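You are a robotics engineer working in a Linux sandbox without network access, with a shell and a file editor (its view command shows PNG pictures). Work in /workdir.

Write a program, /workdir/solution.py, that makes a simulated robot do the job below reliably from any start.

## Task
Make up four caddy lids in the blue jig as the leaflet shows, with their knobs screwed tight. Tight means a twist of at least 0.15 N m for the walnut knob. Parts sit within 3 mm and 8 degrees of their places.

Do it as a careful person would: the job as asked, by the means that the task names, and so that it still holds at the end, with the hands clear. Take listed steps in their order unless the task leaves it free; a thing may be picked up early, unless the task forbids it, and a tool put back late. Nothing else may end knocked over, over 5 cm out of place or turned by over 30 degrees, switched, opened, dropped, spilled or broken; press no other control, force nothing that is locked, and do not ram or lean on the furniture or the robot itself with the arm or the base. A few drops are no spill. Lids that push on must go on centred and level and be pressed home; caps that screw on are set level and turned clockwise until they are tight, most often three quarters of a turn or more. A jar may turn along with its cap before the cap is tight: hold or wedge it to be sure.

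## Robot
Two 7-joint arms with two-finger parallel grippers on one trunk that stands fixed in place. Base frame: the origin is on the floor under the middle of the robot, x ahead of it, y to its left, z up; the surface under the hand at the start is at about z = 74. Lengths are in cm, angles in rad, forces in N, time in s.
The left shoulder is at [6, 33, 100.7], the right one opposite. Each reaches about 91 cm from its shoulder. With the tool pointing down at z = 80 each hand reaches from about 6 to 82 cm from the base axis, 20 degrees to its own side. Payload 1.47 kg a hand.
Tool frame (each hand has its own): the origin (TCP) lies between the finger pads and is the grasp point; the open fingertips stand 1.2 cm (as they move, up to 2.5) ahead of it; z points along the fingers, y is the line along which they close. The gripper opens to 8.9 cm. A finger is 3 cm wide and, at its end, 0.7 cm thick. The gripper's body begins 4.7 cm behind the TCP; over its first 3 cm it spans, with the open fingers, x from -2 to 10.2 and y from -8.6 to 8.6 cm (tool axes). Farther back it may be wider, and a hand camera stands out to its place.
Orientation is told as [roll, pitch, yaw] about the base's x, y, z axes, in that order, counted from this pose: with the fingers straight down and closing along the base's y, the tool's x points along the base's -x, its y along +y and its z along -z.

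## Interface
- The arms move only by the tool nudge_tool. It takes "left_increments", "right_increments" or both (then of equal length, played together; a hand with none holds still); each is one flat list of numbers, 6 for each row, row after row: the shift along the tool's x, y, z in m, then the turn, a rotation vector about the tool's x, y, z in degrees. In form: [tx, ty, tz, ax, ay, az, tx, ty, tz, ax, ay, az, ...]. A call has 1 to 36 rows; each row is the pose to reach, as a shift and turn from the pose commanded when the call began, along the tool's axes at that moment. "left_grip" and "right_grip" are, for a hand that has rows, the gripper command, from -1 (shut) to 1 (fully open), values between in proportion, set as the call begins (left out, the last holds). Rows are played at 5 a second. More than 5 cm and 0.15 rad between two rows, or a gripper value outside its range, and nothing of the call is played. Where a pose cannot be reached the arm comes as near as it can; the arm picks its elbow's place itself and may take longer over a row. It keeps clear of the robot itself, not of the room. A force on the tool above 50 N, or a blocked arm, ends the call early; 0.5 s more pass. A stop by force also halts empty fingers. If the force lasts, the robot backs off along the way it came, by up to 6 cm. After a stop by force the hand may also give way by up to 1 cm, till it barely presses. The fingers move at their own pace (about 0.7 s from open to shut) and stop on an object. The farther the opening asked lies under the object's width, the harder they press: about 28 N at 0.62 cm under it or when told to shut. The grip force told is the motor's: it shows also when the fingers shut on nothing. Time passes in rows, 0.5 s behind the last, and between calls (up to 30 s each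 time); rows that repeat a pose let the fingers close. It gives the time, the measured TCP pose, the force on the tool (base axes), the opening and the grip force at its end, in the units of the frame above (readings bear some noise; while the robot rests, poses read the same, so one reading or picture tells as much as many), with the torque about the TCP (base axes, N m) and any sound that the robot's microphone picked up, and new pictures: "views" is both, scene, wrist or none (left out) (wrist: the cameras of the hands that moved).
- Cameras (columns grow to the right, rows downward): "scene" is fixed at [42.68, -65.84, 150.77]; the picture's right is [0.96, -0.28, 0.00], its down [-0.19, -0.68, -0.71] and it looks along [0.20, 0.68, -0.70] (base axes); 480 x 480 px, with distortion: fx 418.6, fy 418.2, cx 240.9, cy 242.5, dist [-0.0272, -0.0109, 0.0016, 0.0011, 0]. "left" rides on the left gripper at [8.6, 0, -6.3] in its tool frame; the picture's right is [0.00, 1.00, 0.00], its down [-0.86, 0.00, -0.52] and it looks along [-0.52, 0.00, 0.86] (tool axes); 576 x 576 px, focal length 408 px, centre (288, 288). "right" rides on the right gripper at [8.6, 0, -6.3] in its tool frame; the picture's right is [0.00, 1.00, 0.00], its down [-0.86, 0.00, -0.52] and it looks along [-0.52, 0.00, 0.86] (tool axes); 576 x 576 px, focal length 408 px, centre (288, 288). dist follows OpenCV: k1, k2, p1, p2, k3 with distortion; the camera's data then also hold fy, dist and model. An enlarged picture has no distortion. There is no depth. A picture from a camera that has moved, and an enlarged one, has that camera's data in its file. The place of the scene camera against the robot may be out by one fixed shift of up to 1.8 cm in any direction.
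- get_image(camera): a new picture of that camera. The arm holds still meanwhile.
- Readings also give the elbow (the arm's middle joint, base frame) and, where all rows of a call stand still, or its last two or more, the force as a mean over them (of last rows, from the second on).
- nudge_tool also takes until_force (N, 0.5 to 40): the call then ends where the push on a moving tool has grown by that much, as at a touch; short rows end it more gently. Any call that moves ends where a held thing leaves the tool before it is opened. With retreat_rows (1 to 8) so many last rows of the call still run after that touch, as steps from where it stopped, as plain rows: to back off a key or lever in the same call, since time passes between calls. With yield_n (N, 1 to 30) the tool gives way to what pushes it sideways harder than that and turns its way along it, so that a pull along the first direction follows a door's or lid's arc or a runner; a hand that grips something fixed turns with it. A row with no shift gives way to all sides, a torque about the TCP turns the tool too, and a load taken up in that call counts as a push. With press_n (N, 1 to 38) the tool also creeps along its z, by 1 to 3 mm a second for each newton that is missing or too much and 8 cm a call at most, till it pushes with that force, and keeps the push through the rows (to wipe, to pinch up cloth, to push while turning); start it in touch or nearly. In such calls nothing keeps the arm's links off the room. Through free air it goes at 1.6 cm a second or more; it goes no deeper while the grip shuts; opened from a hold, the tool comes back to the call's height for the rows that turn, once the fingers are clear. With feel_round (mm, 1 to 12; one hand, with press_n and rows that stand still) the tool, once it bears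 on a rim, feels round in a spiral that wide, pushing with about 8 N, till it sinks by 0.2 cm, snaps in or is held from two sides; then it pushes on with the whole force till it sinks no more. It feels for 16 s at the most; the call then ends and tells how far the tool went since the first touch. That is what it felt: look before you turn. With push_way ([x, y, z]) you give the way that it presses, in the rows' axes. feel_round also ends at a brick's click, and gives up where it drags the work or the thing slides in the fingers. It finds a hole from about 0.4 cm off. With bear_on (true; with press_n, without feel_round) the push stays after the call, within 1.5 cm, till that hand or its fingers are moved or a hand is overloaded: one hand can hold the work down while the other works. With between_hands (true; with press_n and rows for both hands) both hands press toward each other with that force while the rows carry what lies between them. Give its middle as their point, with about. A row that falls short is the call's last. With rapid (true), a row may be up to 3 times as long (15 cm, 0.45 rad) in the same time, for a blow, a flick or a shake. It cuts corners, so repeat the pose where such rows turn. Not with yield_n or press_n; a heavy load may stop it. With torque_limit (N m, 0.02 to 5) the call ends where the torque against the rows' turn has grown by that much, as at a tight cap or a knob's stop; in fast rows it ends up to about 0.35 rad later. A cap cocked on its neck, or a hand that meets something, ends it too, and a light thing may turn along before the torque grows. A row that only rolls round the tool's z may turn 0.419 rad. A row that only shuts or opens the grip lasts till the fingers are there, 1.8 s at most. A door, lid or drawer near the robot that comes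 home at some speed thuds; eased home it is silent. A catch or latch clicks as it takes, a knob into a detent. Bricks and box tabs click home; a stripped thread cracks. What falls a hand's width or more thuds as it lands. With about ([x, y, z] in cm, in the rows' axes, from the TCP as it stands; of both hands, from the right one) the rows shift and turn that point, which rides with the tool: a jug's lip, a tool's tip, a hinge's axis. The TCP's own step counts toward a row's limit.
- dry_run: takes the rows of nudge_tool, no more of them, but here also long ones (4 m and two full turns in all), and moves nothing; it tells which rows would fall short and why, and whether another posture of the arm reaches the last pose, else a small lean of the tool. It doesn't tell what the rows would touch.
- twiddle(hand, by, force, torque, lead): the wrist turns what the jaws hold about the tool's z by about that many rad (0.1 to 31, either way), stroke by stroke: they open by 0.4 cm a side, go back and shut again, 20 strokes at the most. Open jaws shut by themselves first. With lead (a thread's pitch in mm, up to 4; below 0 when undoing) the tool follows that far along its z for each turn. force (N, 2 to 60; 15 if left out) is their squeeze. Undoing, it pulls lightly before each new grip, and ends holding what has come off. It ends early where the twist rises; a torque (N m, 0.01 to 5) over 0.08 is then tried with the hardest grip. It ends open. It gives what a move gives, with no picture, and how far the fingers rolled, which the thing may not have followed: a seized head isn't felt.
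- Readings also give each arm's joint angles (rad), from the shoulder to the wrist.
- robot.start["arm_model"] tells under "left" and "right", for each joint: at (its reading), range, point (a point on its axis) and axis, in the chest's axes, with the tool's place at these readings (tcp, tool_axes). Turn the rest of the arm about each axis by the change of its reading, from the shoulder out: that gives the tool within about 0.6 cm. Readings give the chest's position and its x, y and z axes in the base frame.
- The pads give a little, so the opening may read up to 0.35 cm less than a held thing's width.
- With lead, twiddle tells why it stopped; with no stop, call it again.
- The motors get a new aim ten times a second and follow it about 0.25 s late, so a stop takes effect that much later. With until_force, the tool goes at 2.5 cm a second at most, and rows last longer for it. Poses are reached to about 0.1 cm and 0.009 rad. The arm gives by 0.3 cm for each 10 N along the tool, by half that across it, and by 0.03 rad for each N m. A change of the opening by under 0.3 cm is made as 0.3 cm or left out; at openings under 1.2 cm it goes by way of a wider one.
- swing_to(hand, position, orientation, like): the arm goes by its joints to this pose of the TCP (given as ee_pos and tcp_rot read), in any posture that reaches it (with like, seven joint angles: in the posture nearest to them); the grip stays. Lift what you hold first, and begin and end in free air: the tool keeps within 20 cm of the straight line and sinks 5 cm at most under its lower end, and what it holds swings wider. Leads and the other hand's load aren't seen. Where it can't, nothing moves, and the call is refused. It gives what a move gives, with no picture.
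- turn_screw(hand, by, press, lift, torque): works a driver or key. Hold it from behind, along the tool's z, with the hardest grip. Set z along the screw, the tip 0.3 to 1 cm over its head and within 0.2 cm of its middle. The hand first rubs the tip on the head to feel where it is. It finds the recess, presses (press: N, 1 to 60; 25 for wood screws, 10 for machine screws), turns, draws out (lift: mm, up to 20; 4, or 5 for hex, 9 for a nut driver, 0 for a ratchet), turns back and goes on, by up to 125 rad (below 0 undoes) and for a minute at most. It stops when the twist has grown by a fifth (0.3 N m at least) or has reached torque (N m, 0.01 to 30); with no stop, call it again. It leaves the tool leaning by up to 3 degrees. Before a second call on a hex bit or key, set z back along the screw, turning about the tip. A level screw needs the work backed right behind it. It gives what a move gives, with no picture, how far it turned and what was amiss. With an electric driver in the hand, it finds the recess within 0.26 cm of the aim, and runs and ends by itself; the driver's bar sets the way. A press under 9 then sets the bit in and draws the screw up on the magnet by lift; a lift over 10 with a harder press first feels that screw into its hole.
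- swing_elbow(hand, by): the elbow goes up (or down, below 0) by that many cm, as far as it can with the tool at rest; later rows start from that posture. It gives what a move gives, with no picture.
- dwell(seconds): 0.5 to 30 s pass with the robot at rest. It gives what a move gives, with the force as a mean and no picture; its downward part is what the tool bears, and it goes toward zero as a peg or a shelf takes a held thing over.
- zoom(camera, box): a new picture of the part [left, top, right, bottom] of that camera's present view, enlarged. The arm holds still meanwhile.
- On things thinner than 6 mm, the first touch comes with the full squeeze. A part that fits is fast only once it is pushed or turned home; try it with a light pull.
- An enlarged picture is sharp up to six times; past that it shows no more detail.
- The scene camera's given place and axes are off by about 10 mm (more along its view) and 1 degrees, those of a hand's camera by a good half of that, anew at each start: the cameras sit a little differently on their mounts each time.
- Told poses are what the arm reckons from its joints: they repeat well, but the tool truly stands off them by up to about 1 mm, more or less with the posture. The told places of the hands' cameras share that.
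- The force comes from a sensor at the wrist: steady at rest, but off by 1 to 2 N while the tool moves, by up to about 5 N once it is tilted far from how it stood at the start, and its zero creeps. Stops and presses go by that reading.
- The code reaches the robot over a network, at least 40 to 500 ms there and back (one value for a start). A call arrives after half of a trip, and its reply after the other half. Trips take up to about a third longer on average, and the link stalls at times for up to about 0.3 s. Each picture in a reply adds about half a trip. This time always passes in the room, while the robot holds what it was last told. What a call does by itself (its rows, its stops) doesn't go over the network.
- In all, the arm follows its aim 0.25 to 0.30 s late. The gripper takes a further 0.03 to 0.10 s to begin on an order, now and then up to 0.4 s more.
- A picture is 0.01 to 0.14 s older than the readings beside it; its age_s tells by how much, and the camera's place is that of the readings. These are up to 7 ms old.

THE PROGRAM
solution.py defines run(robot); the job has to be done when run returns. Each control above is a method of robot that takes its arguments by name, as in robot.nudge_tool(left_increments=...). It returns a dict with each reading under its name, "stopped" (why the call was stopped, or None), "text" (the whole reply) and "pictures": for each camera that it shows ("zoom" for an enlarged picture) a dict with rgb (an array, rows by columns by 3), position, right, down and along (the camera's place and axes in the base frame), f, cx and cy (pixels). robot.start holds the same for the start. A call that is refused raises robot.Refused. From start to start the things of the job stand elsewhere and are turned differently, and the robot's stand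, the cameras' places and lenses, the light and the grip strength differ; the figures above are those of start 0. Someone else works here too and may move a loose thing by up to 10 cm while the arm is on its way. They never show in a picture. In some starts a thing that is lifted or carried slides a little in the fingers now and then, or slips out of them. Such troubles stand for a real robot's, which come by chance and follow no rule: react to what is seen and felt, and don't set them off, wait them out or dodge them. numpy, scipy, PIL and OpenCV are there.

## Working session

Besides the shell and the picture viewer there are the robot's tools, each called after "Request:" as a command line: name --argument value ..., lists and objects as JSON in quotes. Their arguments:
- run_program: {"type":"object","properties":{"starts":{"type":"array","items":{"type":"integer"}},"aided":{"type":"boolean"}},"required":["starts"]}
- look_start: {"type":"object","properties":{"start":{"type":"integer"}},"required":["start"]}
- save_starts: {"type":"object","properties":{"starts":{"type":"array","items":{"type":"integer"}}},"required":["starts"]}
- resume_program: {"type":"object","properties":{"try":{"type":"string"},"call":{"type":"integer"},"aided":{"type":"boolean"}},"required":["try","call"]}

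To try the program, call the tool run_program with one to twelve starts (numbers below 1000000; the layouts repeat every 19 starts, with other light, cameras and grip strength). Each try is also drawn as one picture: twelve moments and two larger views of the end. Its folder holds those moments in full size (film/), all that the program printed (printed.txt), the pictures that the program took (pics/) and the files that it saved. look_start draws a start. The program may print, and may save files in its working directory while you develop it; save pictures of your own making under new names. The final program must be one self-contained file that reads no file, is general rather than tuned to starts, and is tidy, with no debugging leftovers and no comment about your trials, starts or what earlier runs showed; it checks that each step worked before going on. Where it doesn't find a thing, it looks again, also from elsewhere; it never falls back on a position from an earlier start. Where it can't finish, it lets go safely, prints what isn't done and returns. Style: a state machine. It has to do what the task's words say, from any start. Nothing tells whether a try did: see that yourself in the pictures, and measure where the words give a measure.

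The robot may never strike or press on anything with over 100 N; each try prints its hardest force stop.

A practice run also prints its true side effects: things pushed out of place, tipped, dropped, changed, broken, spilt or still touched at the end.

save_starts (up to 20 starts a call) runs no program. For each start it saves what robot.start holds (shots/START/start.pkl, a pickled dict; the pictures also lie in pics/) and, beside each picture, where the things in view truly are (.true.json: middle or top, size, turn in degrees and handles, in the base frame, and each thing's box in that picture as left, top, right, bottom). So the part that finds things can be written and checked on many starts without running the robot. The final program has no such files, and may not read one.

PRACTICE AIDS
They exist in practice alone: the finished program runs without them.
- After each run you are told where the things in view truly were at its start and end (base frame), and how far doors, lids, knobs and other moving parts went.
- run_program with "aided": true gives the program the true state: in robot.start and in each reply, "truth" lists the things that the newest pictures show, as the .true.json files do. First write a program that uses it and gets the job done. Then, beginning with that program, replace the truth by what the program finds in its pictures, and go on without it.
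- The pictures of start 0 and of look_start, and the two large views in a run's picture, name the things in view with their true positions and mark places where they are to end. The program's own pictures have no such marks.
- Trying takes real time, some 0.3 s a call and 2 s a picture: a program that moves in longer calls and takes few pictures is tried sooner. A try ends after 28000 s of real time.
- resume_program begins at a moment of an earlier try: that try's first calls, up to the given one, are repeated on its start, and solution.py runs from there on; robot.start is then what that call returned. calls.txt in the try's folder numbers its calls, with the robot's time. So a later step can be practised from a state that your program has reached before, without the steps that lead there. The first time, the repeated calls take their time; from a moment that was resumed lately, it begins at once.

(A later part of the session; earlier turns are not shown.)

```bash
cd /workdir; wc -l src/*.py; cat src/70_job.py
```

```text
  102 src/10_head.py
  187 src/20_shapes.py
  257 src/30_view.py
  180 src/35_find.py
  228 src/40_arm.py
  203 src/50_bench.py
  231 src/60_plan.py
  520 src/70_job.py
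 1908 total


# ---------------------------------------------------------------- the job

TIGHT = 0.15            # N m
AIMED_TWIST = 0.19      # N m
PATIENCE = 30           # how many tries and setbacks in a row may bring no part into the jig
# Viewpoints: how far the wrist is wound in degrees, how the hand leans, and the camera's distance.
CALIBRATION_VIEWS = ((35, -0.3, 28), (35, 0, 22), (110, 0, 25), (180, 0.35, 26), (250, 0, 25),
                     (145, 0.15, 28), (70, -0.15, 26), (215, 0.2, 24))
CLOSE_VIEWS = ((35, 0.1, 21), (115, 0.1, 21), (180, 0.5, 21), (245, 0.1, 21))
WIDE_VIEWS = ((30, 0.15, 36), (75, 0.15, 30))


class Job:
    """The state machine. Each state is a method that returns the next state, or None at the end."""

    def __init__(self, robot):
        self.robot = robot
        self.arms = [Arm(robot, side) for side in ("right", "left")]
        self.bench = self.planner = self.plan = None
        self.uncalibrated = []      # the arms whose camera's mount is still to be found
        self.busy = None            # the arm that is over the table
        self.held = None            # the held part's pose in the tool's frame
        self.seat = None            # where the held part is to come to rest
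        self.leads = []             # points that call for a close look
        self.inspected = []         # points that have had one since a part was last lost
        self.twists = {}            # by pocket, the twist that its knob was seen to bear
        self.idle_twist = 0.0       # what the wrist reads with the fingers open
        self.fruitless = self.searches = self.attempts = 0

    def run(self):
        state = self.locate_jig
        while state is not None:
            try:
                state = state()
            except Exception as setback:
                print(f"{state.__name__}: {setback}")
                self.fruitless += 1
                if state == self.finish:
                    break
                state = self.recover if self.fruitless < PATIENCE + 4 else self.finish
        self.report()

    # -------- moves

    def travel(self, arm, goal, height=84.0, opening=None, step=4.0):
        """Takes the hand to the goal, by way of an easier posture if the arm cannot follow from its present one."""
        def arrives():
            poses = arm.path(arm.aim, goal, step) if self.planner is None \
                else self.planner.route(arm, goal, height, step, opening or arm.opening)
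            possible = arm.can_play(poses)
            if possible:
                arm.follow(poses, opening)
            return possible

        if not arm.contorted and arrives():
            return
        for station in (goal, Pose.tool(goal.pos, goal.yaw)):
            arm.go(self.high_over(arm, arm.aim), step)
            arm.confirm_free()
            arm.unwind(self.high_over(arm, station))
            if arrives():
                return
        raise OutOfReach(f"the {arm.side} hand cannot get there")

    def high_over(self, arm, pose):
        high = arm.drawn_in(pose.at_height(max(pose.pos[2], 97)), 8)
        return self.planner.kept_clear(arm, high) if self.planner else high

    def park(self, arm):
        self.travel(arm, arm.resting_pose, height=92.0)

    def call_in(self, arm):
        """Gives the room over the table to this arm."""
        if self.busy is not arm:
            for other in self.arms:
                if other is not arm and self.busy in (other, None):
                    self.park(other)
            self.busy = arm

    def handiest(self, point):
        return min(self.arms, key=lambda arm: np.linalg.norm(point - arm.shoulder) - 5 * (arm is self.busy))

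    def view_of(self, arm, point, swing, pitch, distance):
        """A picture of a point from one of the viewpoints."""
        hand = Pose.tool((0, 0, 0), arm.bearing(point) + arm.sign * np.radians(swing), pitch)
        camera = hand @ LOOK
        hand = hand.shifted(point - distance * camera.rot[:, 2] - camera.pos)
        self.call_in(arm)
        self.travel(arm, self.planner.kept_clear(arm, hand) if self.planner else arm.drawn_in(hand), opening=OPEN)
        return arm.look()

    def views_of(self, arm, point, viewpoints):
        """Yields a picture of a point from each of the viewpoints that the arm can get to."""
        for viewpoint in viewpoints:
            with suppress(OutOfReach):
                yield self.view_of(arm, point, *viewpoint)

    def note(self, arm, view):
        """Takes in what a picture shows of the table. Returns the loose parts in it."""
        self.bench.hide_stacks(view, arm.jig)
        shown = [part for kind in KINDS[min(self.bench.stacks):] for part in self.bench.note_parts(view, kind)]
        self.bench.note_table(view)
        self.bench.loose = [part for part in self.bench.loose if self.bench.tall_gap(part.pose.pos) > 0]
        return [part for part in shown if part in self.bench.loose]

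    def lose_track(self, point):
        """A part has been left somewhere about this point."""
        self.leads, self.inspected, self.searches = [np.r_[point[:2], TABLE + 1.5]], [], 0

    def add_leads(self, clues):
        for clue in clues:
            near = any(arm.slack(Pose.tool(clue, 0, 0.8)) > -10 for arm in self.arms)
            if near and all(np.linalg.norm((clue - point)[:2]) > 5 for point in self.inspected + self.leads):
                self.leads.append(clue)

    def count_in(self, pocket):
        self.bench.stacks[pocket] += 1
        self.fruitless = self.searches = 0
        self.inspected = []
        self.leads = [] if self.bench.due else [self.bench.jig.pos]

    def height_over_seat(self):
        return (self.plan.arm.pose @ self.held).pos[2] - self.seat.pos[2]

    def confirm_hold(self):
        if not self.plan.arm.pressing:
            raise Setback(f"the {self.plan.part.kind.name} is not in the {self.plan.arm.side} hand")

    # -------- states: finding things

    def locate_jig(self):
        yaws = np.radians(np.arange(-90, 90, 6))
        jig, match = max((find_jig(View(picture), yaws) for picture in self.robot.start["pictures"].values()),
                         key=itemgetter(1))
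        for arm, ahead, aside in product(self.arms, (55, 70), (0, 25)):
            if match < 0.6:
                view = self.view_of(arm, np.array([ahead, arm.sign * aside, TABLE]), 35, 0.15, 45)
                jig, match = find_jig(view, yaws)
        if match < 0.6:
            raise Setback("the jig is nowhere to be seen")
        self.bench, self.uncalibrated = Bench(jig), list(self.arms)
        return self.calibrate

    def calibrate(self):
        """Finds how one hand's camera sits from views of the jig, then surveys that hand's side of the table."""
        arm, views, sightings = self.uncalibrated.pop(0), [], []
        for view in self.views_of(arm, self.bench.jig.pos, CALIBRATION_VIEWS):
            views.append(view)
            sighted = sight_jig(view, self.bench.jig)
            if sighted:
                sightings.append((view.told, sighted))
            if len(sightings) == 5:
                break
        if len(sightings) < 4:
            raise Setback(f"the {arm.side} camera does not make out the jig")
        arm.mount, arm.jig = calibrate(sightings, self.bench.jig)
        self.bench.jig = arm.jig
        for view in views:
            view.camera = view.told.nudged(arm.mount)
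        arm.bench = table_colour(views, arm.jig)
        for view in views:
            view.bench = arm.bench
            self.bench.note_table(view)
        for aside in (10, 34):
            self.note(arm, self.view_of(arm, arm.jig.pos + (0, arm.sign * aside, 0), 30, 0.15, 44))
        if self.uncalibrated:
            return self.calibrate
        self.planner = Planner(self.bench, self.arms)
        return self.choose

    def lookouts(self):
        """Where to search from: round the last close look and the parts that are due, then all over the table."""
        points = self.inspected[:1]
        if not self.bench.missing():
            points += [part.pose.pos for part in self.bench.parts(self.bench.due)]
        points += [self.bench.jig.pos + (ahead, aside, 0) for aside in (-42, -20, 0, 20, 42) for ahead in (-8, 10)]
        return [(point, *viewpoint) for viewpoint in WIDE_VIEWS for point in points]

    def choose(self):
        self.plan = None
        if self.fruitless >= PATIENCE:
            return self.finish
        if self.leads:
            return self.inspect
        if self.bench.due is None:
            return self.finish
        can_search = self.searches < len(self.lookouts())
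        if can_search and self.bench.missing():
            return self.search
        self.plan = self.planner.next_plan(self.busy)
        if self.plan:
            return self.approach
        return self.search if can_search else self.finish

    def search(self):
        """Looks over a stretch of the table, from a new place each time."""
        point, *viewpoint = self.lookouts()[self.searches]
        self.searches += 1
        arm = self.handiest(point)
        view = self.view_of(arm, point, *viewpoint)
        clues = find_clues([view], [self.bench.evidence(view)], self.bench.due)
        self.note(arm, view)
        if self.bench.missing():
            self.add_leads(clues[:2])
        return self.choose

    def inspect(self):
        """Looks at one point from all round, for a part that may lie there in any attitude."""
        point = self.leads.pop(0)
        self.inspected.append(point)
        arm, kind = self.handiest(point), self.bench.due
        viewpoints = CLOSE_VIEWS if arm.swing(arm.aim) < np.radians(140) else CLOSE_VIEWS[::-1]
        views = list(self.views_of(arm, point, viewpoints))
        if len(views) < 2:
            raise OutOfReach(f"the {arm.side} camera cannot get round the place")
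        evidence = [self.bench.evidence(view) for view in views] if kind else []
        clues = find_clues(views, evidence, kind)[:3] if kind else []
        found = [find_astray(views, evidence, kind, clue) for clue in clues if np.linalg.norm((clue - point)[:2]) < 7]
        pose, merit = max(found, key=itemgetter(1), default=(None, 0))
        if merit > 0.6:
            self.admit(arm, kind, pose)
        else:
            self.bench.recount(views)
        for view in views:
            self.note(arm, view)
        if self.bench.missing():
            self.add_leads(clues)
        else:
            self.leads = self.leads if self.bench.due is None else []
        return self.choose

    def admit(self, arm, kind, pose):
        """Takes on the books a part that a close look has turned up."""
        pocket = next((pocket for pocket in self.bench.open_pockets(kind)
                       if sits(kind, pose, seat_of(arm.jig, pocket, kind))), None)
        if pocket is not None and (kind is not KNOB or pocket in self.twists):
            self.count_in(pocket)
        elif pose.tilt < (0.06 if kind.square else 0.2) and abs(pose.pos[2] - TABLE) < 0.25:
            self.bench.loose.append(Part(kind, Pose.level(pose.pos, pose.yaw).at_height(TABLE)))
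        else:
            self.bench.loose.append(Part(kind, pose, astray=True, pocket=pocket))

    # -------- states: taking a part

    def approach(self):
        """Looks at the part from close by, and goes on only if it lies as planned."""
        plan = self.plan
        arm, part, before = plan.arm, plan.part, plan.part.pose
        self.fruitless += 1
        self.call_in(arm)
        self.travel(arm, plan.take.backed(LOOK_BACK), opening=plan.opening)
        if part.astray:
            return self.take
        if part not in self.note(arm, arm.look()):
            if part in self.bench.loose:
                self.bench.loose.remove(part)
            if self.bench.missing():
                self.lose_track(before.pos)
            return self.choose
        spin = wrap(part.pose.yaw - before.yaw, QUARTER) if part.kind.square else 0
        shift = part.pose.pos - before.pos
        plan.take = plan.take.spun(spin, before.pos).shifted(shift * (1, 1, 0))
        moved = abs(spin) > 0.15 or np.linalg.norm(shift * (1, 1, 8)) > 2
        if moved or not self.planner.allows(arm, plan.take, plan.opening, part):
            return self.choose
        return self.take

    def take(self):
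        plan = self.plan
        arm, part, kind = plan.arm, plan.part, plan.part.kind
        self.bench.loose.remove(part)
        arm.follow(arm.path(arm.aim, plan.take.backed(3.5), 1.5))
        if arm.lower(plan.take, 7, 0.45) > 0.4:
            raise Setback(f"the fingers met something on their way down to the {kind.name}")
        arm.grip(max(0, plan.width - kind.squeeze))
        self.confirm_hold()
        self.attempts = 0
        if part.pocket is not None:
            self.seat = Pose(part.pose.pos)
            return self.start_thread
        self.held = in_hand(part.pose, arm.pose if part.astray else plan.take)
        return self.carry

    def carry(self):
        plan = self.plan
        arm, kind = plan.arm, plan.part.kind
        hover = plan.put.shifted(UP * 6) if plan.pocket is None else plan.put.backed(kind.hover)
        load = np.concatenate([hand_points(arm.opening), self.held @ kind.shape.corners])
        height = self.bench.clear_height() + max(-(load @ pose.rot[2]).min()
                                                 for pose in [arm.aim] + arm.path(arm.aim, hover, 50))
        if arm.aim.pos[2] < height:
            arm.go(arm.aim.at_height(height), 1.2)
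        self.confirm_hold()
        self.travel(arm, hover, height, step=3.0)
        self.confirm_hold()
        return self.put_down if plan.pocket is None else self.align

    def see_held(self):
        """Brings the held part's pose up to date. Returns the picture without the part, and whether it was made out."""
        arm, kind = self.plan.arm, self.plan.part.kind
        view = arm.look()
        pose, support = find_held(view, kind, arm.pose @ self.held)
        if support > 0.4:
            self.held = arm.pose.inverse() @ pose
        view.blank(arm.pose @ self.held @ (kind.shape.corners * 1.06 - UP * 0.1))
        return view, support > 0.4

    def put_down(self):
        """Lowers the part to the table, with the hand's lean suited to how the part lies in the fingers by now."""
        plan = self.plan
        arm, kind = plan.arm, plan.part.kind
        spot = plan.put @ self.held @ kind.middle
        self.see_held()
        for _, rest in self.planner.rests(kind, self.held, plan.opening):
            put = Pose.level([*spot[:2], TABLE], plan.put.yaw) @ rest
            if self.planner.allows(arm, put, plan.opening):
                plan.put = put
                break
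        arm.follow(arm.path(arm.aim, plan.put.shifted(UP * 6), 2.0))
        if arm.lower(plan.put.shifted(UP * 1.0), 5, 0.5) > 1.2:
            self.bench.bare &= ~GRID.round(spot, 2.5)
            raise Setback("the place on the table is taken")
        gap = (plan.put @ hand_points(plan.opening))[:, 2].min() - TABLE
        arm.lower(plan.put.shifted(-UP * min(0.5, gap - 0.1)), 4, 0.15)
        self.let_go()
        self.lose_track(spot)
        return self.choose

    def let_go(self):
        """Opens the fingers and draws the hand back."""
        arm = self.busy
        arm.grip(arm.opening + 1.2)
        self.held = None
        clear = arm.aim.shifted(UP * 2.5)
        arm.play(arm.path(arm.aim, clear, 1.0) + arm.path(clear, clear.backed(LOOK_BACK - 2.5), 2.5))

    # -------- states: putting it in

    def align(self):
        """Finds the held part and its seat in one picture, so that the camera's errors cancel."""
        plan = self.plan
        arm, kind = plan.arm, plan.part.kind
        view, made_out = self.see_held()
        if not made_out or abs(arm.opening - kind.width) > 0.25:
            raise Setback(f"the {kind.name} does not lie properly in the fingers")
        seat, yaw = self.see_seat(view), (arm.pose @ self.held).yaw
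        self.seat = Pose.level(seat.pos, yaw + (wrap(seat.yaw - yaw, QUARTER) if kind.square else 0))
        goal = self.seat @ self.held.inverse()
        if (room(goal.shifted(UP * 0.15) @ hand_points(plan.opening), self.bench.boxes()) <= 0
                or not arm.reaches(goal, 0.3) or (kind is KNOB and (plan.put.inverse() @ goal).tilt > 0.1)):
            raise Setback(f"the {kind.name} has slid too far in the fingers")
        return self.insert

    def see_seat(self, view):
        plan = self.plan
        arm, kind = plan.arm, plan.part.kind
        expected = seat_of(arm.jig, plan.pocket, kind)
        self.bench.hide_stacks(view, arm.jig, but=plan.pocket)
        if kind is CORE:
            jig, support = fit([view], JIG, arm.jig, (0.2, 0.2, 0.04, 0.001, 0.001, 0.005))
            seat = seat_of(jig, plan.pocket, kind)
        else:
            under = KINDS[KINDS.index(kind) - 1]
            pose, support = find_seated(view, under, seat_of(arm.jig, plan.pocket, under), 0.2)
            seat = pose.shifted(UP * (kind.seat - under.seat))
        return seat if support > 0.4 and apart(seat, expected) < 0.35 else expected

    def insert(self):
        """Lowers the part until it bears, and feels for the way in if it stands too high."""
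        arm, kind = self.plan.arm, self.plan.part.kind
        goal = self.seat @ self.held.inverse()
        if arm.lower(goal.shifted(UP * (kind.lead_in + 0.6)), 8, 0.5) < 0.3:
            arm.lower(goal.shifted(-UP * 0.5), 3 if kind is KNOB else 6, 0.15)
        for _ in range(2):
            if 0.25 < self.height_over_seat() < kind.lead_in + 0.3 and kind is not KNOB and arm.pressing:
                arm.feel_round(8)
        self.confirm_hold()
        if not -0.35 < self.height_over_seat() < (0.45 if kind is KNOB else 0.3):
            return self.retry
        return self.start_thread if kind is KNOB else self.release

    def retry(self):
        self.attempts += 1
        if self.attempts > 2:
            raise Setback(f"the {self.plan.part.kind.name} does not go in")
        return self.carry

    def release(self):
        """Lets go, and confirms in a picture that the part lies where it belongs."""
        arm, kind = self.plan.arm, self.plan.part.kind
        self.let_go()
        pose, support = find_seated(arm.look(), kind, self.seat, 0.6)
        if support < 0.45 or not sits(kind, pose, self.seat):
            raise Setback(f"the {kind.name} does not sit in its place")
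        self.count_in(self.plan.pocket)
        return self.choose

    # -------- states: screwing a knob on

    def stroke(self, angle, **options):
        """Turns the hand about the knob's axis; a negative angle screws on, and then the hand sinks with the knob."""
        arm = self.plan.arm
        count = int(np.ceil(abs(angle) / (0.4 if arm.aim.tilt > np.pi - 0.008 else 0.14)))
        return arm.play([arm.aim.spun(part, self.seat.pos).shifted(UP * PITCH * min(part, 0) / (2 * np.pi))
                         for part in np.linspace(0, angle, count + 1)[1:]], **options)

    def new_grip(self):
        """Lets go of the knob, winds the wrist back and takes the knob again."""
        arm = self.plan.arm
        arm.grip(KNOB.width + 1.2)
        self.stroke(self.planner.scope(arm, arm.aim, self.seat.pos, 1))
        self.idle_twist = (self.idle_twist + self.twist()) / 2
        arm.grip(0)
        self.confirm_hold()

    def twist(self):
        """The wrist's torque about the knob's axis, in N m."""
        arm = self.plan.arm
        return arm.read("moment")[2] + np.cross((arm.pose.pos - self.seat.pos) / 100, arm.read("force"))[2]

    def start_thread(self):
        """Turns the knob on, then lifts a little: if the thread has caught, the lid comes along."""
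        plan = self.plan
        arm = plan.arm
        arm.go(arm.aim.shifted(-UP * 0.07))
        self.stroke(-self.planner.scope(arm, arm.aim, self.seat.pos, -1), torque_limit=0.1)
        bearing, height = arm.aim, arm.pose.pos[2]
        arm.go(bearing.at_height(height + 0.55), 0.15)
        view = arm.look()
        view.blank(Pose(self.seat.pos + UP * 0.3) @ (KNOB.shape.corners * 1.25))
        caught = find_rise(view, seat_of(arm.jig, plan.pocket, TOP)) > (arm.pose.pos[2] - height) / 2
        arm.go(bearing, 0.15)
        self.confirm_hold()
        if caught:
            self.held = None
            arm.grip(KNOB.width + 1.2)
            arm.go(grasp(KNOB, self.seat, arm.aim.yaw, plan.pitch))
            return self.screw
        self.stroke(self.planner.scope(arm, arm.aim, self.seat.pos, 1))
        self.held = self.held or in_hand(self.seat, arm.pose)
        return self.retry

    def screw(self):
        """Strokes until the twist rises."""
        arm, turned = self.plan.arm, 0.0
        while turned < 2 * np.pi * (THREAD / PITCH + 3):
            self.new_grip()
            scope = self.planner.scope(arm, arm.aim, self.seat.pos, -1)
            if scope < 0.3:
                break
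            if self.stroke(-scope, torque_limit=0.1):
                return self.tighten
            turned += scope
        raise Setback("the knob does not come tight")

    def tighten(self):
        """Turns on in small steps until the knob bears the aimed twist, or the fingers can give no more."""
        arm, twists, borne = self.plan.arm, [0.0, 0.0], [0.0]
        while max(borne) < AIMED_TWIST and len(borne) - np.argmax(borne) < 12:
            if self.planner.scope(arm, arm.aim, self.seat.pos, -1) < 0.2:
                self.new_grip()
            self.stroke(-0.12)
            twists.append(self.twist() - self.idle_twist)
            borne.append(np.mean(twists[-3:]))
        if max(borne) < 0.1:
            self.attempts += 1
            if self.attempts > 5:
                raise Setback("the knob does not come tight")
            return self.screw
        self.twists[self.plan.pocket] = max(borne)
        self.seat = seat_of(arm.jig, self.plan.pocket, KNOB).shifted(-UP * THREAD)
        return self.release

    # -------- states: setbacks and the end

    def recover(self):
        """Frees the hand after a setback, and has the place of the mishap looked at."""
        plan, arm = self.plan, self.busy
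        if self.planner is None:
            return self.locate_jig if self.fruitless < 3 else self.finish
        if plan:
            self.planner.failed += [(plan.arm, plan.take), (plan.arm, plan.put)]
        if self.held and arm.pressing:
            _, put = self.planner.set_down(arm, plan.part.kind, self.held, plan.opening, arm.aim)
            if put is None:
                return self.finish
            self.plan = replace(plan, put=put, pocket=None)
            return self.carry
        if plan and self.bench.missing():
            self.lose_track(arm.pose @ (2 * UP))
        self.plan = None
        if arm.aim.pos[2] < 86:
            self.let_go()
        self.held = None
        return self.choose

    def finish(self):
        """Puts down what a hand may still hold, and clears the table."""
        arm = self.busy
        if arm and arm.pressing:
            if self.held:
                arm.lower(arm.aim.at_height(TABLE), 5, 0.5)
            self.let_go()
        for arm in self.arms:
            if self.busy in (arm, None):
                self.park(arm)

    def report(self):
        stacks = self.bench.stacks if self.bench else [0] * len(JIG.POCKETS)
        undone = [f"{kind.name} of lid {pocket + 1}" for pocket, count in enumerate(stacks) for kind in KINDS[count:]]
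        undone += [f"tightening of lid {pocket + 1}" for pocket, twist in self.twists.items() if twist < TIGHT]
        print("Not done: " + ", ".join(undone) if undone else "All four lids are made up and tight.")
        for pocket, twist in sorted(self.twists.items()):
            print(f"The knob of lid {pocket + 1} bore {twist:.3f} N m.")


def run(robot):
    Job(robot).run()
```

```bash
cd /workdir; cat src/10_head.py; cat src/35_find.py
```

```text
"""Makes up four caddy lids in the blue jig: cores, seals, bamboo tops, then knobs screwed tight.

Lengths are in cm and angles in rad, in the robot's base frame unless a name says otherwise.
"""
from contextlib import suppress
from dataclasses import dataclass, replace
from functools import cached_property
from itertools import combinations, product
from operator import attrgetter, itemgetter

import cv2
import numpy as np
from scipy.optimize import least_squares, linear_sum_assignment
from scipy.spatial.transform import Rotation

TABLE = 74.0
UP = np.array([0.0, 0.0, 1.0])
QUARTER = np.pi / 2


# ---------------------------------------------------------------- poses

def wrap(angle, period=2 * np.pi):
    return (angle + period / 2) % period - period / 2


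def turn(vector):
    return Rotation.from_rotvec(vector).as_matrix()


def turn_vector(matrix):
    return Rotation.from_matrix(matrix).as_rotvec()


def unit(vectors):
    return vectors / (np.linalg.norm(vectors, axis=-1, keepdims=True) + 1e-9)


class Pose:
    """A rigid placement; the columns of rot are its axes."""

    def __init__(self, pos=(0, 0, 0), rot=None):
        self.pos = np.array(pos, float)
        self.rot = np.eye(3) if rot is None else np.array(rot, float)

    @staticmethod
    def level(pos, yaw=0.0):
        return Pose(pos, turn(UP * yaw))

    @staticmethod
    def tool(pos, yaw, pitch=0.0, roll=0.0):
        """A hand pointing down and turned by yaw. Its closing line slopes by roll; pitch lifts the camera's side."""
        return Pose(pos, turn(UP * yaw) @ turn([roll, 0, 0]) @ turn([0, pitch + np.pi, 0]))

    def __matmul__(self, other):
        if isinstance(other, Pose):
            return Pose(self.pos + self.rot @ other.pos, self.rot @ other.rot)
        return np.asarray(other) @ self.rot.T + self.pos

    def inverse(self):
        return Pose(-self.rot.T @ self.pos, self.rot.T)

    def shifted(self, shift):
        return Pose(self.pos + shift, self.rot)

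    def nudged(self, step):
        """Shifted and turned along its own axes by the six numbers of step."""
        return self @ Pose(step[:3], turn(np.array(step[3:], float)))

    def spun(self, angle, centre):
        """Turned about the plumb line through centre."""
        spin = turn(UP * angle)
        return Pose(centre + spin @ (self.pos - centre), spin @ self.rot)

    def backed(self, distance):
        """Drawn back along its own z."""
        return self.shifted(-distance * self.rot[:, 2])

    def at_height(self, z):
        return Pose([*self.pos[:2], z], self.rot)

    @property
    def yaw(self):
        return np.arctan2(-self.rot[0, 1], self.rot[1, 1])

    @property
    def tilt(self):
        return np.arccos(np.clip(self.rot[2, 2], -1, 1))


class Setback(Exception):
    """A step did not work out."""


class OutOfReach(Setback):
    """The arm has no way to a pose."""


def apart(a, b):
    """Horizontal distance between two poses."""
    return np.linalg.norm((a.pos - b.pos)[:2])



def share(mask, kernel):
    """For each cell, how much of the kernel round it the mask fills."""
    return cv2.filter2D(np.float32(mask), -1, kernel / kernel.sum())


def peaks(match, least, spacing):
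    """Yields the best cells of match in turn, spacing cm apart, down to the value least."""
    for _ in range(10):
        index = np.unravel_index(match.argmax(), match.shape)
        if match[index] < least:
            return
        cv2.circle(match, (int(index[1]), int(index[0])), round(spacing / GRID.cell), 0, -1)
        yield index


def borne_out(views, shape, pose):
    """How well a pose accounts for the pictures: its edge points that show in them, less a toll for each sought."""
    edges = [view.find_edges(shape, pose, 1.5) for view in views]
    return np.mean([len(points) - 0.4 * sought for points, _, _, sought in edges])


def is_upturned(view, kind, pose):
    """Whether what passes for an upright part at this pose is rather one that lies upside down."""
    upturned = pose @ Pose(UP * kind.body, turn([np.pi, 0, 0]))
    upturned, _ = fit([view], kind.shape, upturned, (0.3, 0.3, 0.08, 0.004, 0.004, 0.05 if kind.square else 1e-4))
    return borne_out([view], kind.shape, upturned) > borne_out([view], kind.shape, pose) + 2


def pin_down(view, kind, rough, reach):
    """The pose of a level part that lies within reach of rough, at any turn, and the picture's support for it."""
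    turns = np.radians(np.arange(0, 90, 6)) if kind.square else [0]
    spread = (0.5, 0.5, 0.08, 0.004, 0.004, 0.1 if kind.square else 1e-4)
    poses = [Pose.level(rough, yaw) for yaw in turns]
    starts = [view.search(kind.shape, poses, lattice(within, 0.15), 0.12) for within in (0.3 * reach, reach)]
    return max((fit([view], kind.shape, start, spread) for start in starts), key=itemgetter(1))


def find_parts(view, kind, floor):
    """Poses of the parts of this kind that the picture shows standing at about the height floor."""
    z, half = floor + 0.7 * kind.body, kind.width / 2
    colour, seen = view.from_above(view.colours[kind.name], z)
    colour &= seen
    around = GRID.disc(1.5 * half + 1.6, 1.5 * half + 0.7)
    match = share(colour, GRID.disc(half + 0.3, 1.9)) / 0.7 - 2 * share(colour, GRID.disc(1.4)) if kind is SEAL \
        else share(colour, GRID.disc(0.9 * half))
    match -= 1.5 * share(colour, around)
    match[~view.commands(GRID.points(z))] = 0
    table = view.from_above(view.colours["table"], z)[0]
    alone = share(table | ~seen, around)
    if kind is SEAL:
        match[(share(table, GRID.disc(1.2)) > 0.5) != (floor == TABLE)] = 0
    found = []
    for index in peaks(match, 0.4, 1.6 * half):
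        pose, support = pin_down(view, kind, [*GRID.place(index), floor], 0.9)
        if (view.shows(pose @ kind.shape.corners).mean() > 0.7 and support > (0.78 if alone[index] < 0.7 else 0.62)
                and not (kind in (TOP, KNOB) and is_upturned(view, kind, pose))):
            found.append(pose)
    return found


def find_held(view, kind, expected):
    """The pose of a part between the fingers, which may have slid along them, and the support for it."""
    def merit(found):
        pose, support = found
        slide = expected.inverse() @ pose
        shown, usual = (len(view.model_edges(kind.shape, each)[0]) for each in (pose, expected))
        return support * min(1, shown / usual) - 0.12 * np.linalg.norm(slide.pos) - 0.5 * slide.tilt

    shifts, spin = lattice(1.0, 0.08, expected.rot.T[[0, 2]]), 0.02 if kind.square else 1e-4
    fits = [fit([view], kind.shape, expected, (0.2, 0.15, 0.04, 0.01, 0.01, spin))]
    for pitch in np.radians(np.arange(-20, 21, 4)):
        start = view.search(kind.shape, [expected.nudged([0, 0, 0, 0, pitch, 0])], shifts, 0.08)
        fits.append(fit([view], kind.shape, start, (0.3, 0.15, 0.3, 0.01, 0.1, spin)))
    slid = max(fits[1:], key=merit)
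    return slid if merit(slid) > merit(fits[0]) + 0.06 else fits[0]


def find_seated(view, kind, expected, play):
    """The pose of a part in the jig, within about play of where it belongs, and the support for it."""
    pose = view.search(kind.seated, [expected], lattice(play, 0.06), 0.08)
    spread = (0.3, 0.3, play / 3, play / 30, play / 30, 0.05 if kind.square else 1e-4)
    return fit([view], kind.seated, pose, spread)


def find_clues(views, evidence, kind):
    """Points at which the pictures agree on a patch of the kind's colour that nothing known accounts for."""
    half = kind.width / 2
    heights = TABLE + np.arange(0.5, 5.6) if len(views) > 1 else [TABLE + 1.3]
    matches = []
    for z in heights:
        match, count = 0, 0
        for view, speaks in zip(views, evidence):
            colour, seen = view.from_above(speaks > 0.5, z)
            seen &= view.commands(GRID.points(z))
            colour &= seen
            match = match + share(colour, GRID.disc(1.15 * half)) - share(colour, GRID.disc(2.2 * half, 1.5 * half))
            count = count + seen
        matches.append(match / np.maximum(count, 0.7 * len(views)))
    levels = np.argmax(matches, axis=0)
    return [np.r_[GRID.place(index), heights[levels[index]]]
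            for index in peaks(np.max(matches, axis=0), 0.1 if kind is SEAL else 0.2, 1.5 * half)]


class Window:
    """The evidence of one picture round a point, against which silhouettes are tried at several shifts."""
    PIXELS, HALF, PLAY = 5, 27, 16      # per cm; half the size of a silhouette; how far it may be shifted

    def __init__(self, view, evidence, point, shifts):
        self.view, self.origin, self.scale = view, view.project(point), self.PIXELS / view.pixels_per_cm(point)
        corner = self.HALF + self.PLAY - self.scale * self.origin
        self.evidence = cv2.warpAffine(cv2.GaussianBlur(evidence, (0, 0), 0.4 / self.scale),
                                       np.column_stack([self.scale * np.eye(2), corner]),
                                       (2 * (self.HALF + self.PLAY) + 1,) * 2)
        self.offsets = self.PLAY + np.clip(np.rint(self.place(point + shifts)).astype(int), -self.PLAY, self.PLAY)

    def place(self, points):
        return (self.view.project(points) - self.origin) * self.scale

    def scores(self, shape, pose):
        """For each shift, the evidence that the shape's silhouette covers, in square cm."""
        silhouette = np.zeros((2 * self.HALF + 1,) * 2, np.float32)
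        solids = [(solid.rings.reshape(-1, 3), 1) for solid in shape.solids[:2]]
        for points, value in solids + [(rim, 0) for rim in shape.holes]:
            hull = cv2.convexHull(np.rint(16 * (self.place(pose @ points) + self.HALF)).astype(np.int32))
            cv2.fillConvexPoly(silhouette, hull, value, shift=4)
        covered = cv2.matchTemplate(self.evidence, silhouette, cv2.TM_CCORR)
        return covered[self.offsets[:, 1], self.offsets[:, 0]] / self.PIXELS ** 2


def attitudes(kind):
    """Yields, for each way that the part's axis may point, its turns about that axis."""
    spins = np.radians(np.arange(0, 90, 15)) if kind.square else [0]
    for tilt in np.radians(np.arange(0, 91 if kind is SEAL else 181, 15)):
        for heading in np.linspace(0, 2 * np.pi, max(1, round(24 * np.sin(tilt))), endpoint=False):
            yield [turn(UP * heading) @ turn([0, tilt, 0]) @ turn(UP * (spin - heading * kind.square))
                   for spin in spins]


def match_silhouettes(views, evidence, kind, point):
    """Rough poses of a part near a point, one for each way that its axis may point, the likeliest first."""
    shifts = lattice(1.5, 0.25, np.eye(3))
    windows = [Window(view, speaks, point, shifts) for view, speaks in zip(views, evidence)]

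    def placed(rot):
        pose = Pose(point - rot @ kind.middle, rot)
        scores = sum(window.scores(kind.shape, pose) for window in windows)
        scores[(pose @ kind.shape.corners)[:, 2].min() + shifts[:, 2] < TABLE - 0.6] = -np.inf
        return -scores.max(), pose.shifted(shifts[scores.argmax()])

    best = [min(map(placed, rots), key=itemgetter(0)) for rots in attitudes(kind)]
    return [pose for _, pose in sorted(best, key=itemgetter(0))]


def find_astray(views, evidence, kind, point):
    """The pose of a part that lies in any attitude about a point, and how well it accounts for the pictures."""
    def fitted(rough):
        spread = (0.5, 0.5, 0.5, 0.2, 0.2, 0.2 if kind.square else 1e-4)
        pose, support = fit(views, kind.shape, rough, spread, reaches=(8, 6, 4, 3, 2))
        cover = np.mean([Window(view, speaks, pose @ kind.middle, np.zeros((1, 3))).scores(kind.shape, pose)
                         for view, speaks in zip(views, evidence)]) / kind.width ** 2
        return pose, cover + borne_out(views, kind.shape, pose) / 60, support

    for _ in range(3):
        poses = match_silhouettes(views, evidence, kind, point)
        shift = poses[0] @ kind.middle - point
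        point = point + shift
        if np.abs(shift).max() < 0.8:
            break
    pose, merit, support = max(map(fitted, poses[:30]), key=itemgetter(1))
    lowest = (pose @ kind.shape.corners)[:, 2].min()
    return pose.shifted(UP * (TABLE - lowest) * (lowest < TABLE + 0.25)), merit * (support > 0.5)


def find_rise(view, resting):
    """How far a top has been lifted from where it rested."""
    pose = view.search(TOP.shape, [resting.shifted(UP * 0.2)], lattice(0.35, 0.05, np.eye(3)), 0.05)
    pose, _ = fit([view], TOP.shape, pose, (0.3, 0.3, 0.3, 0.02, 0.02, 0.03))
    return pose.pos[2] - resting.pos[2]
```

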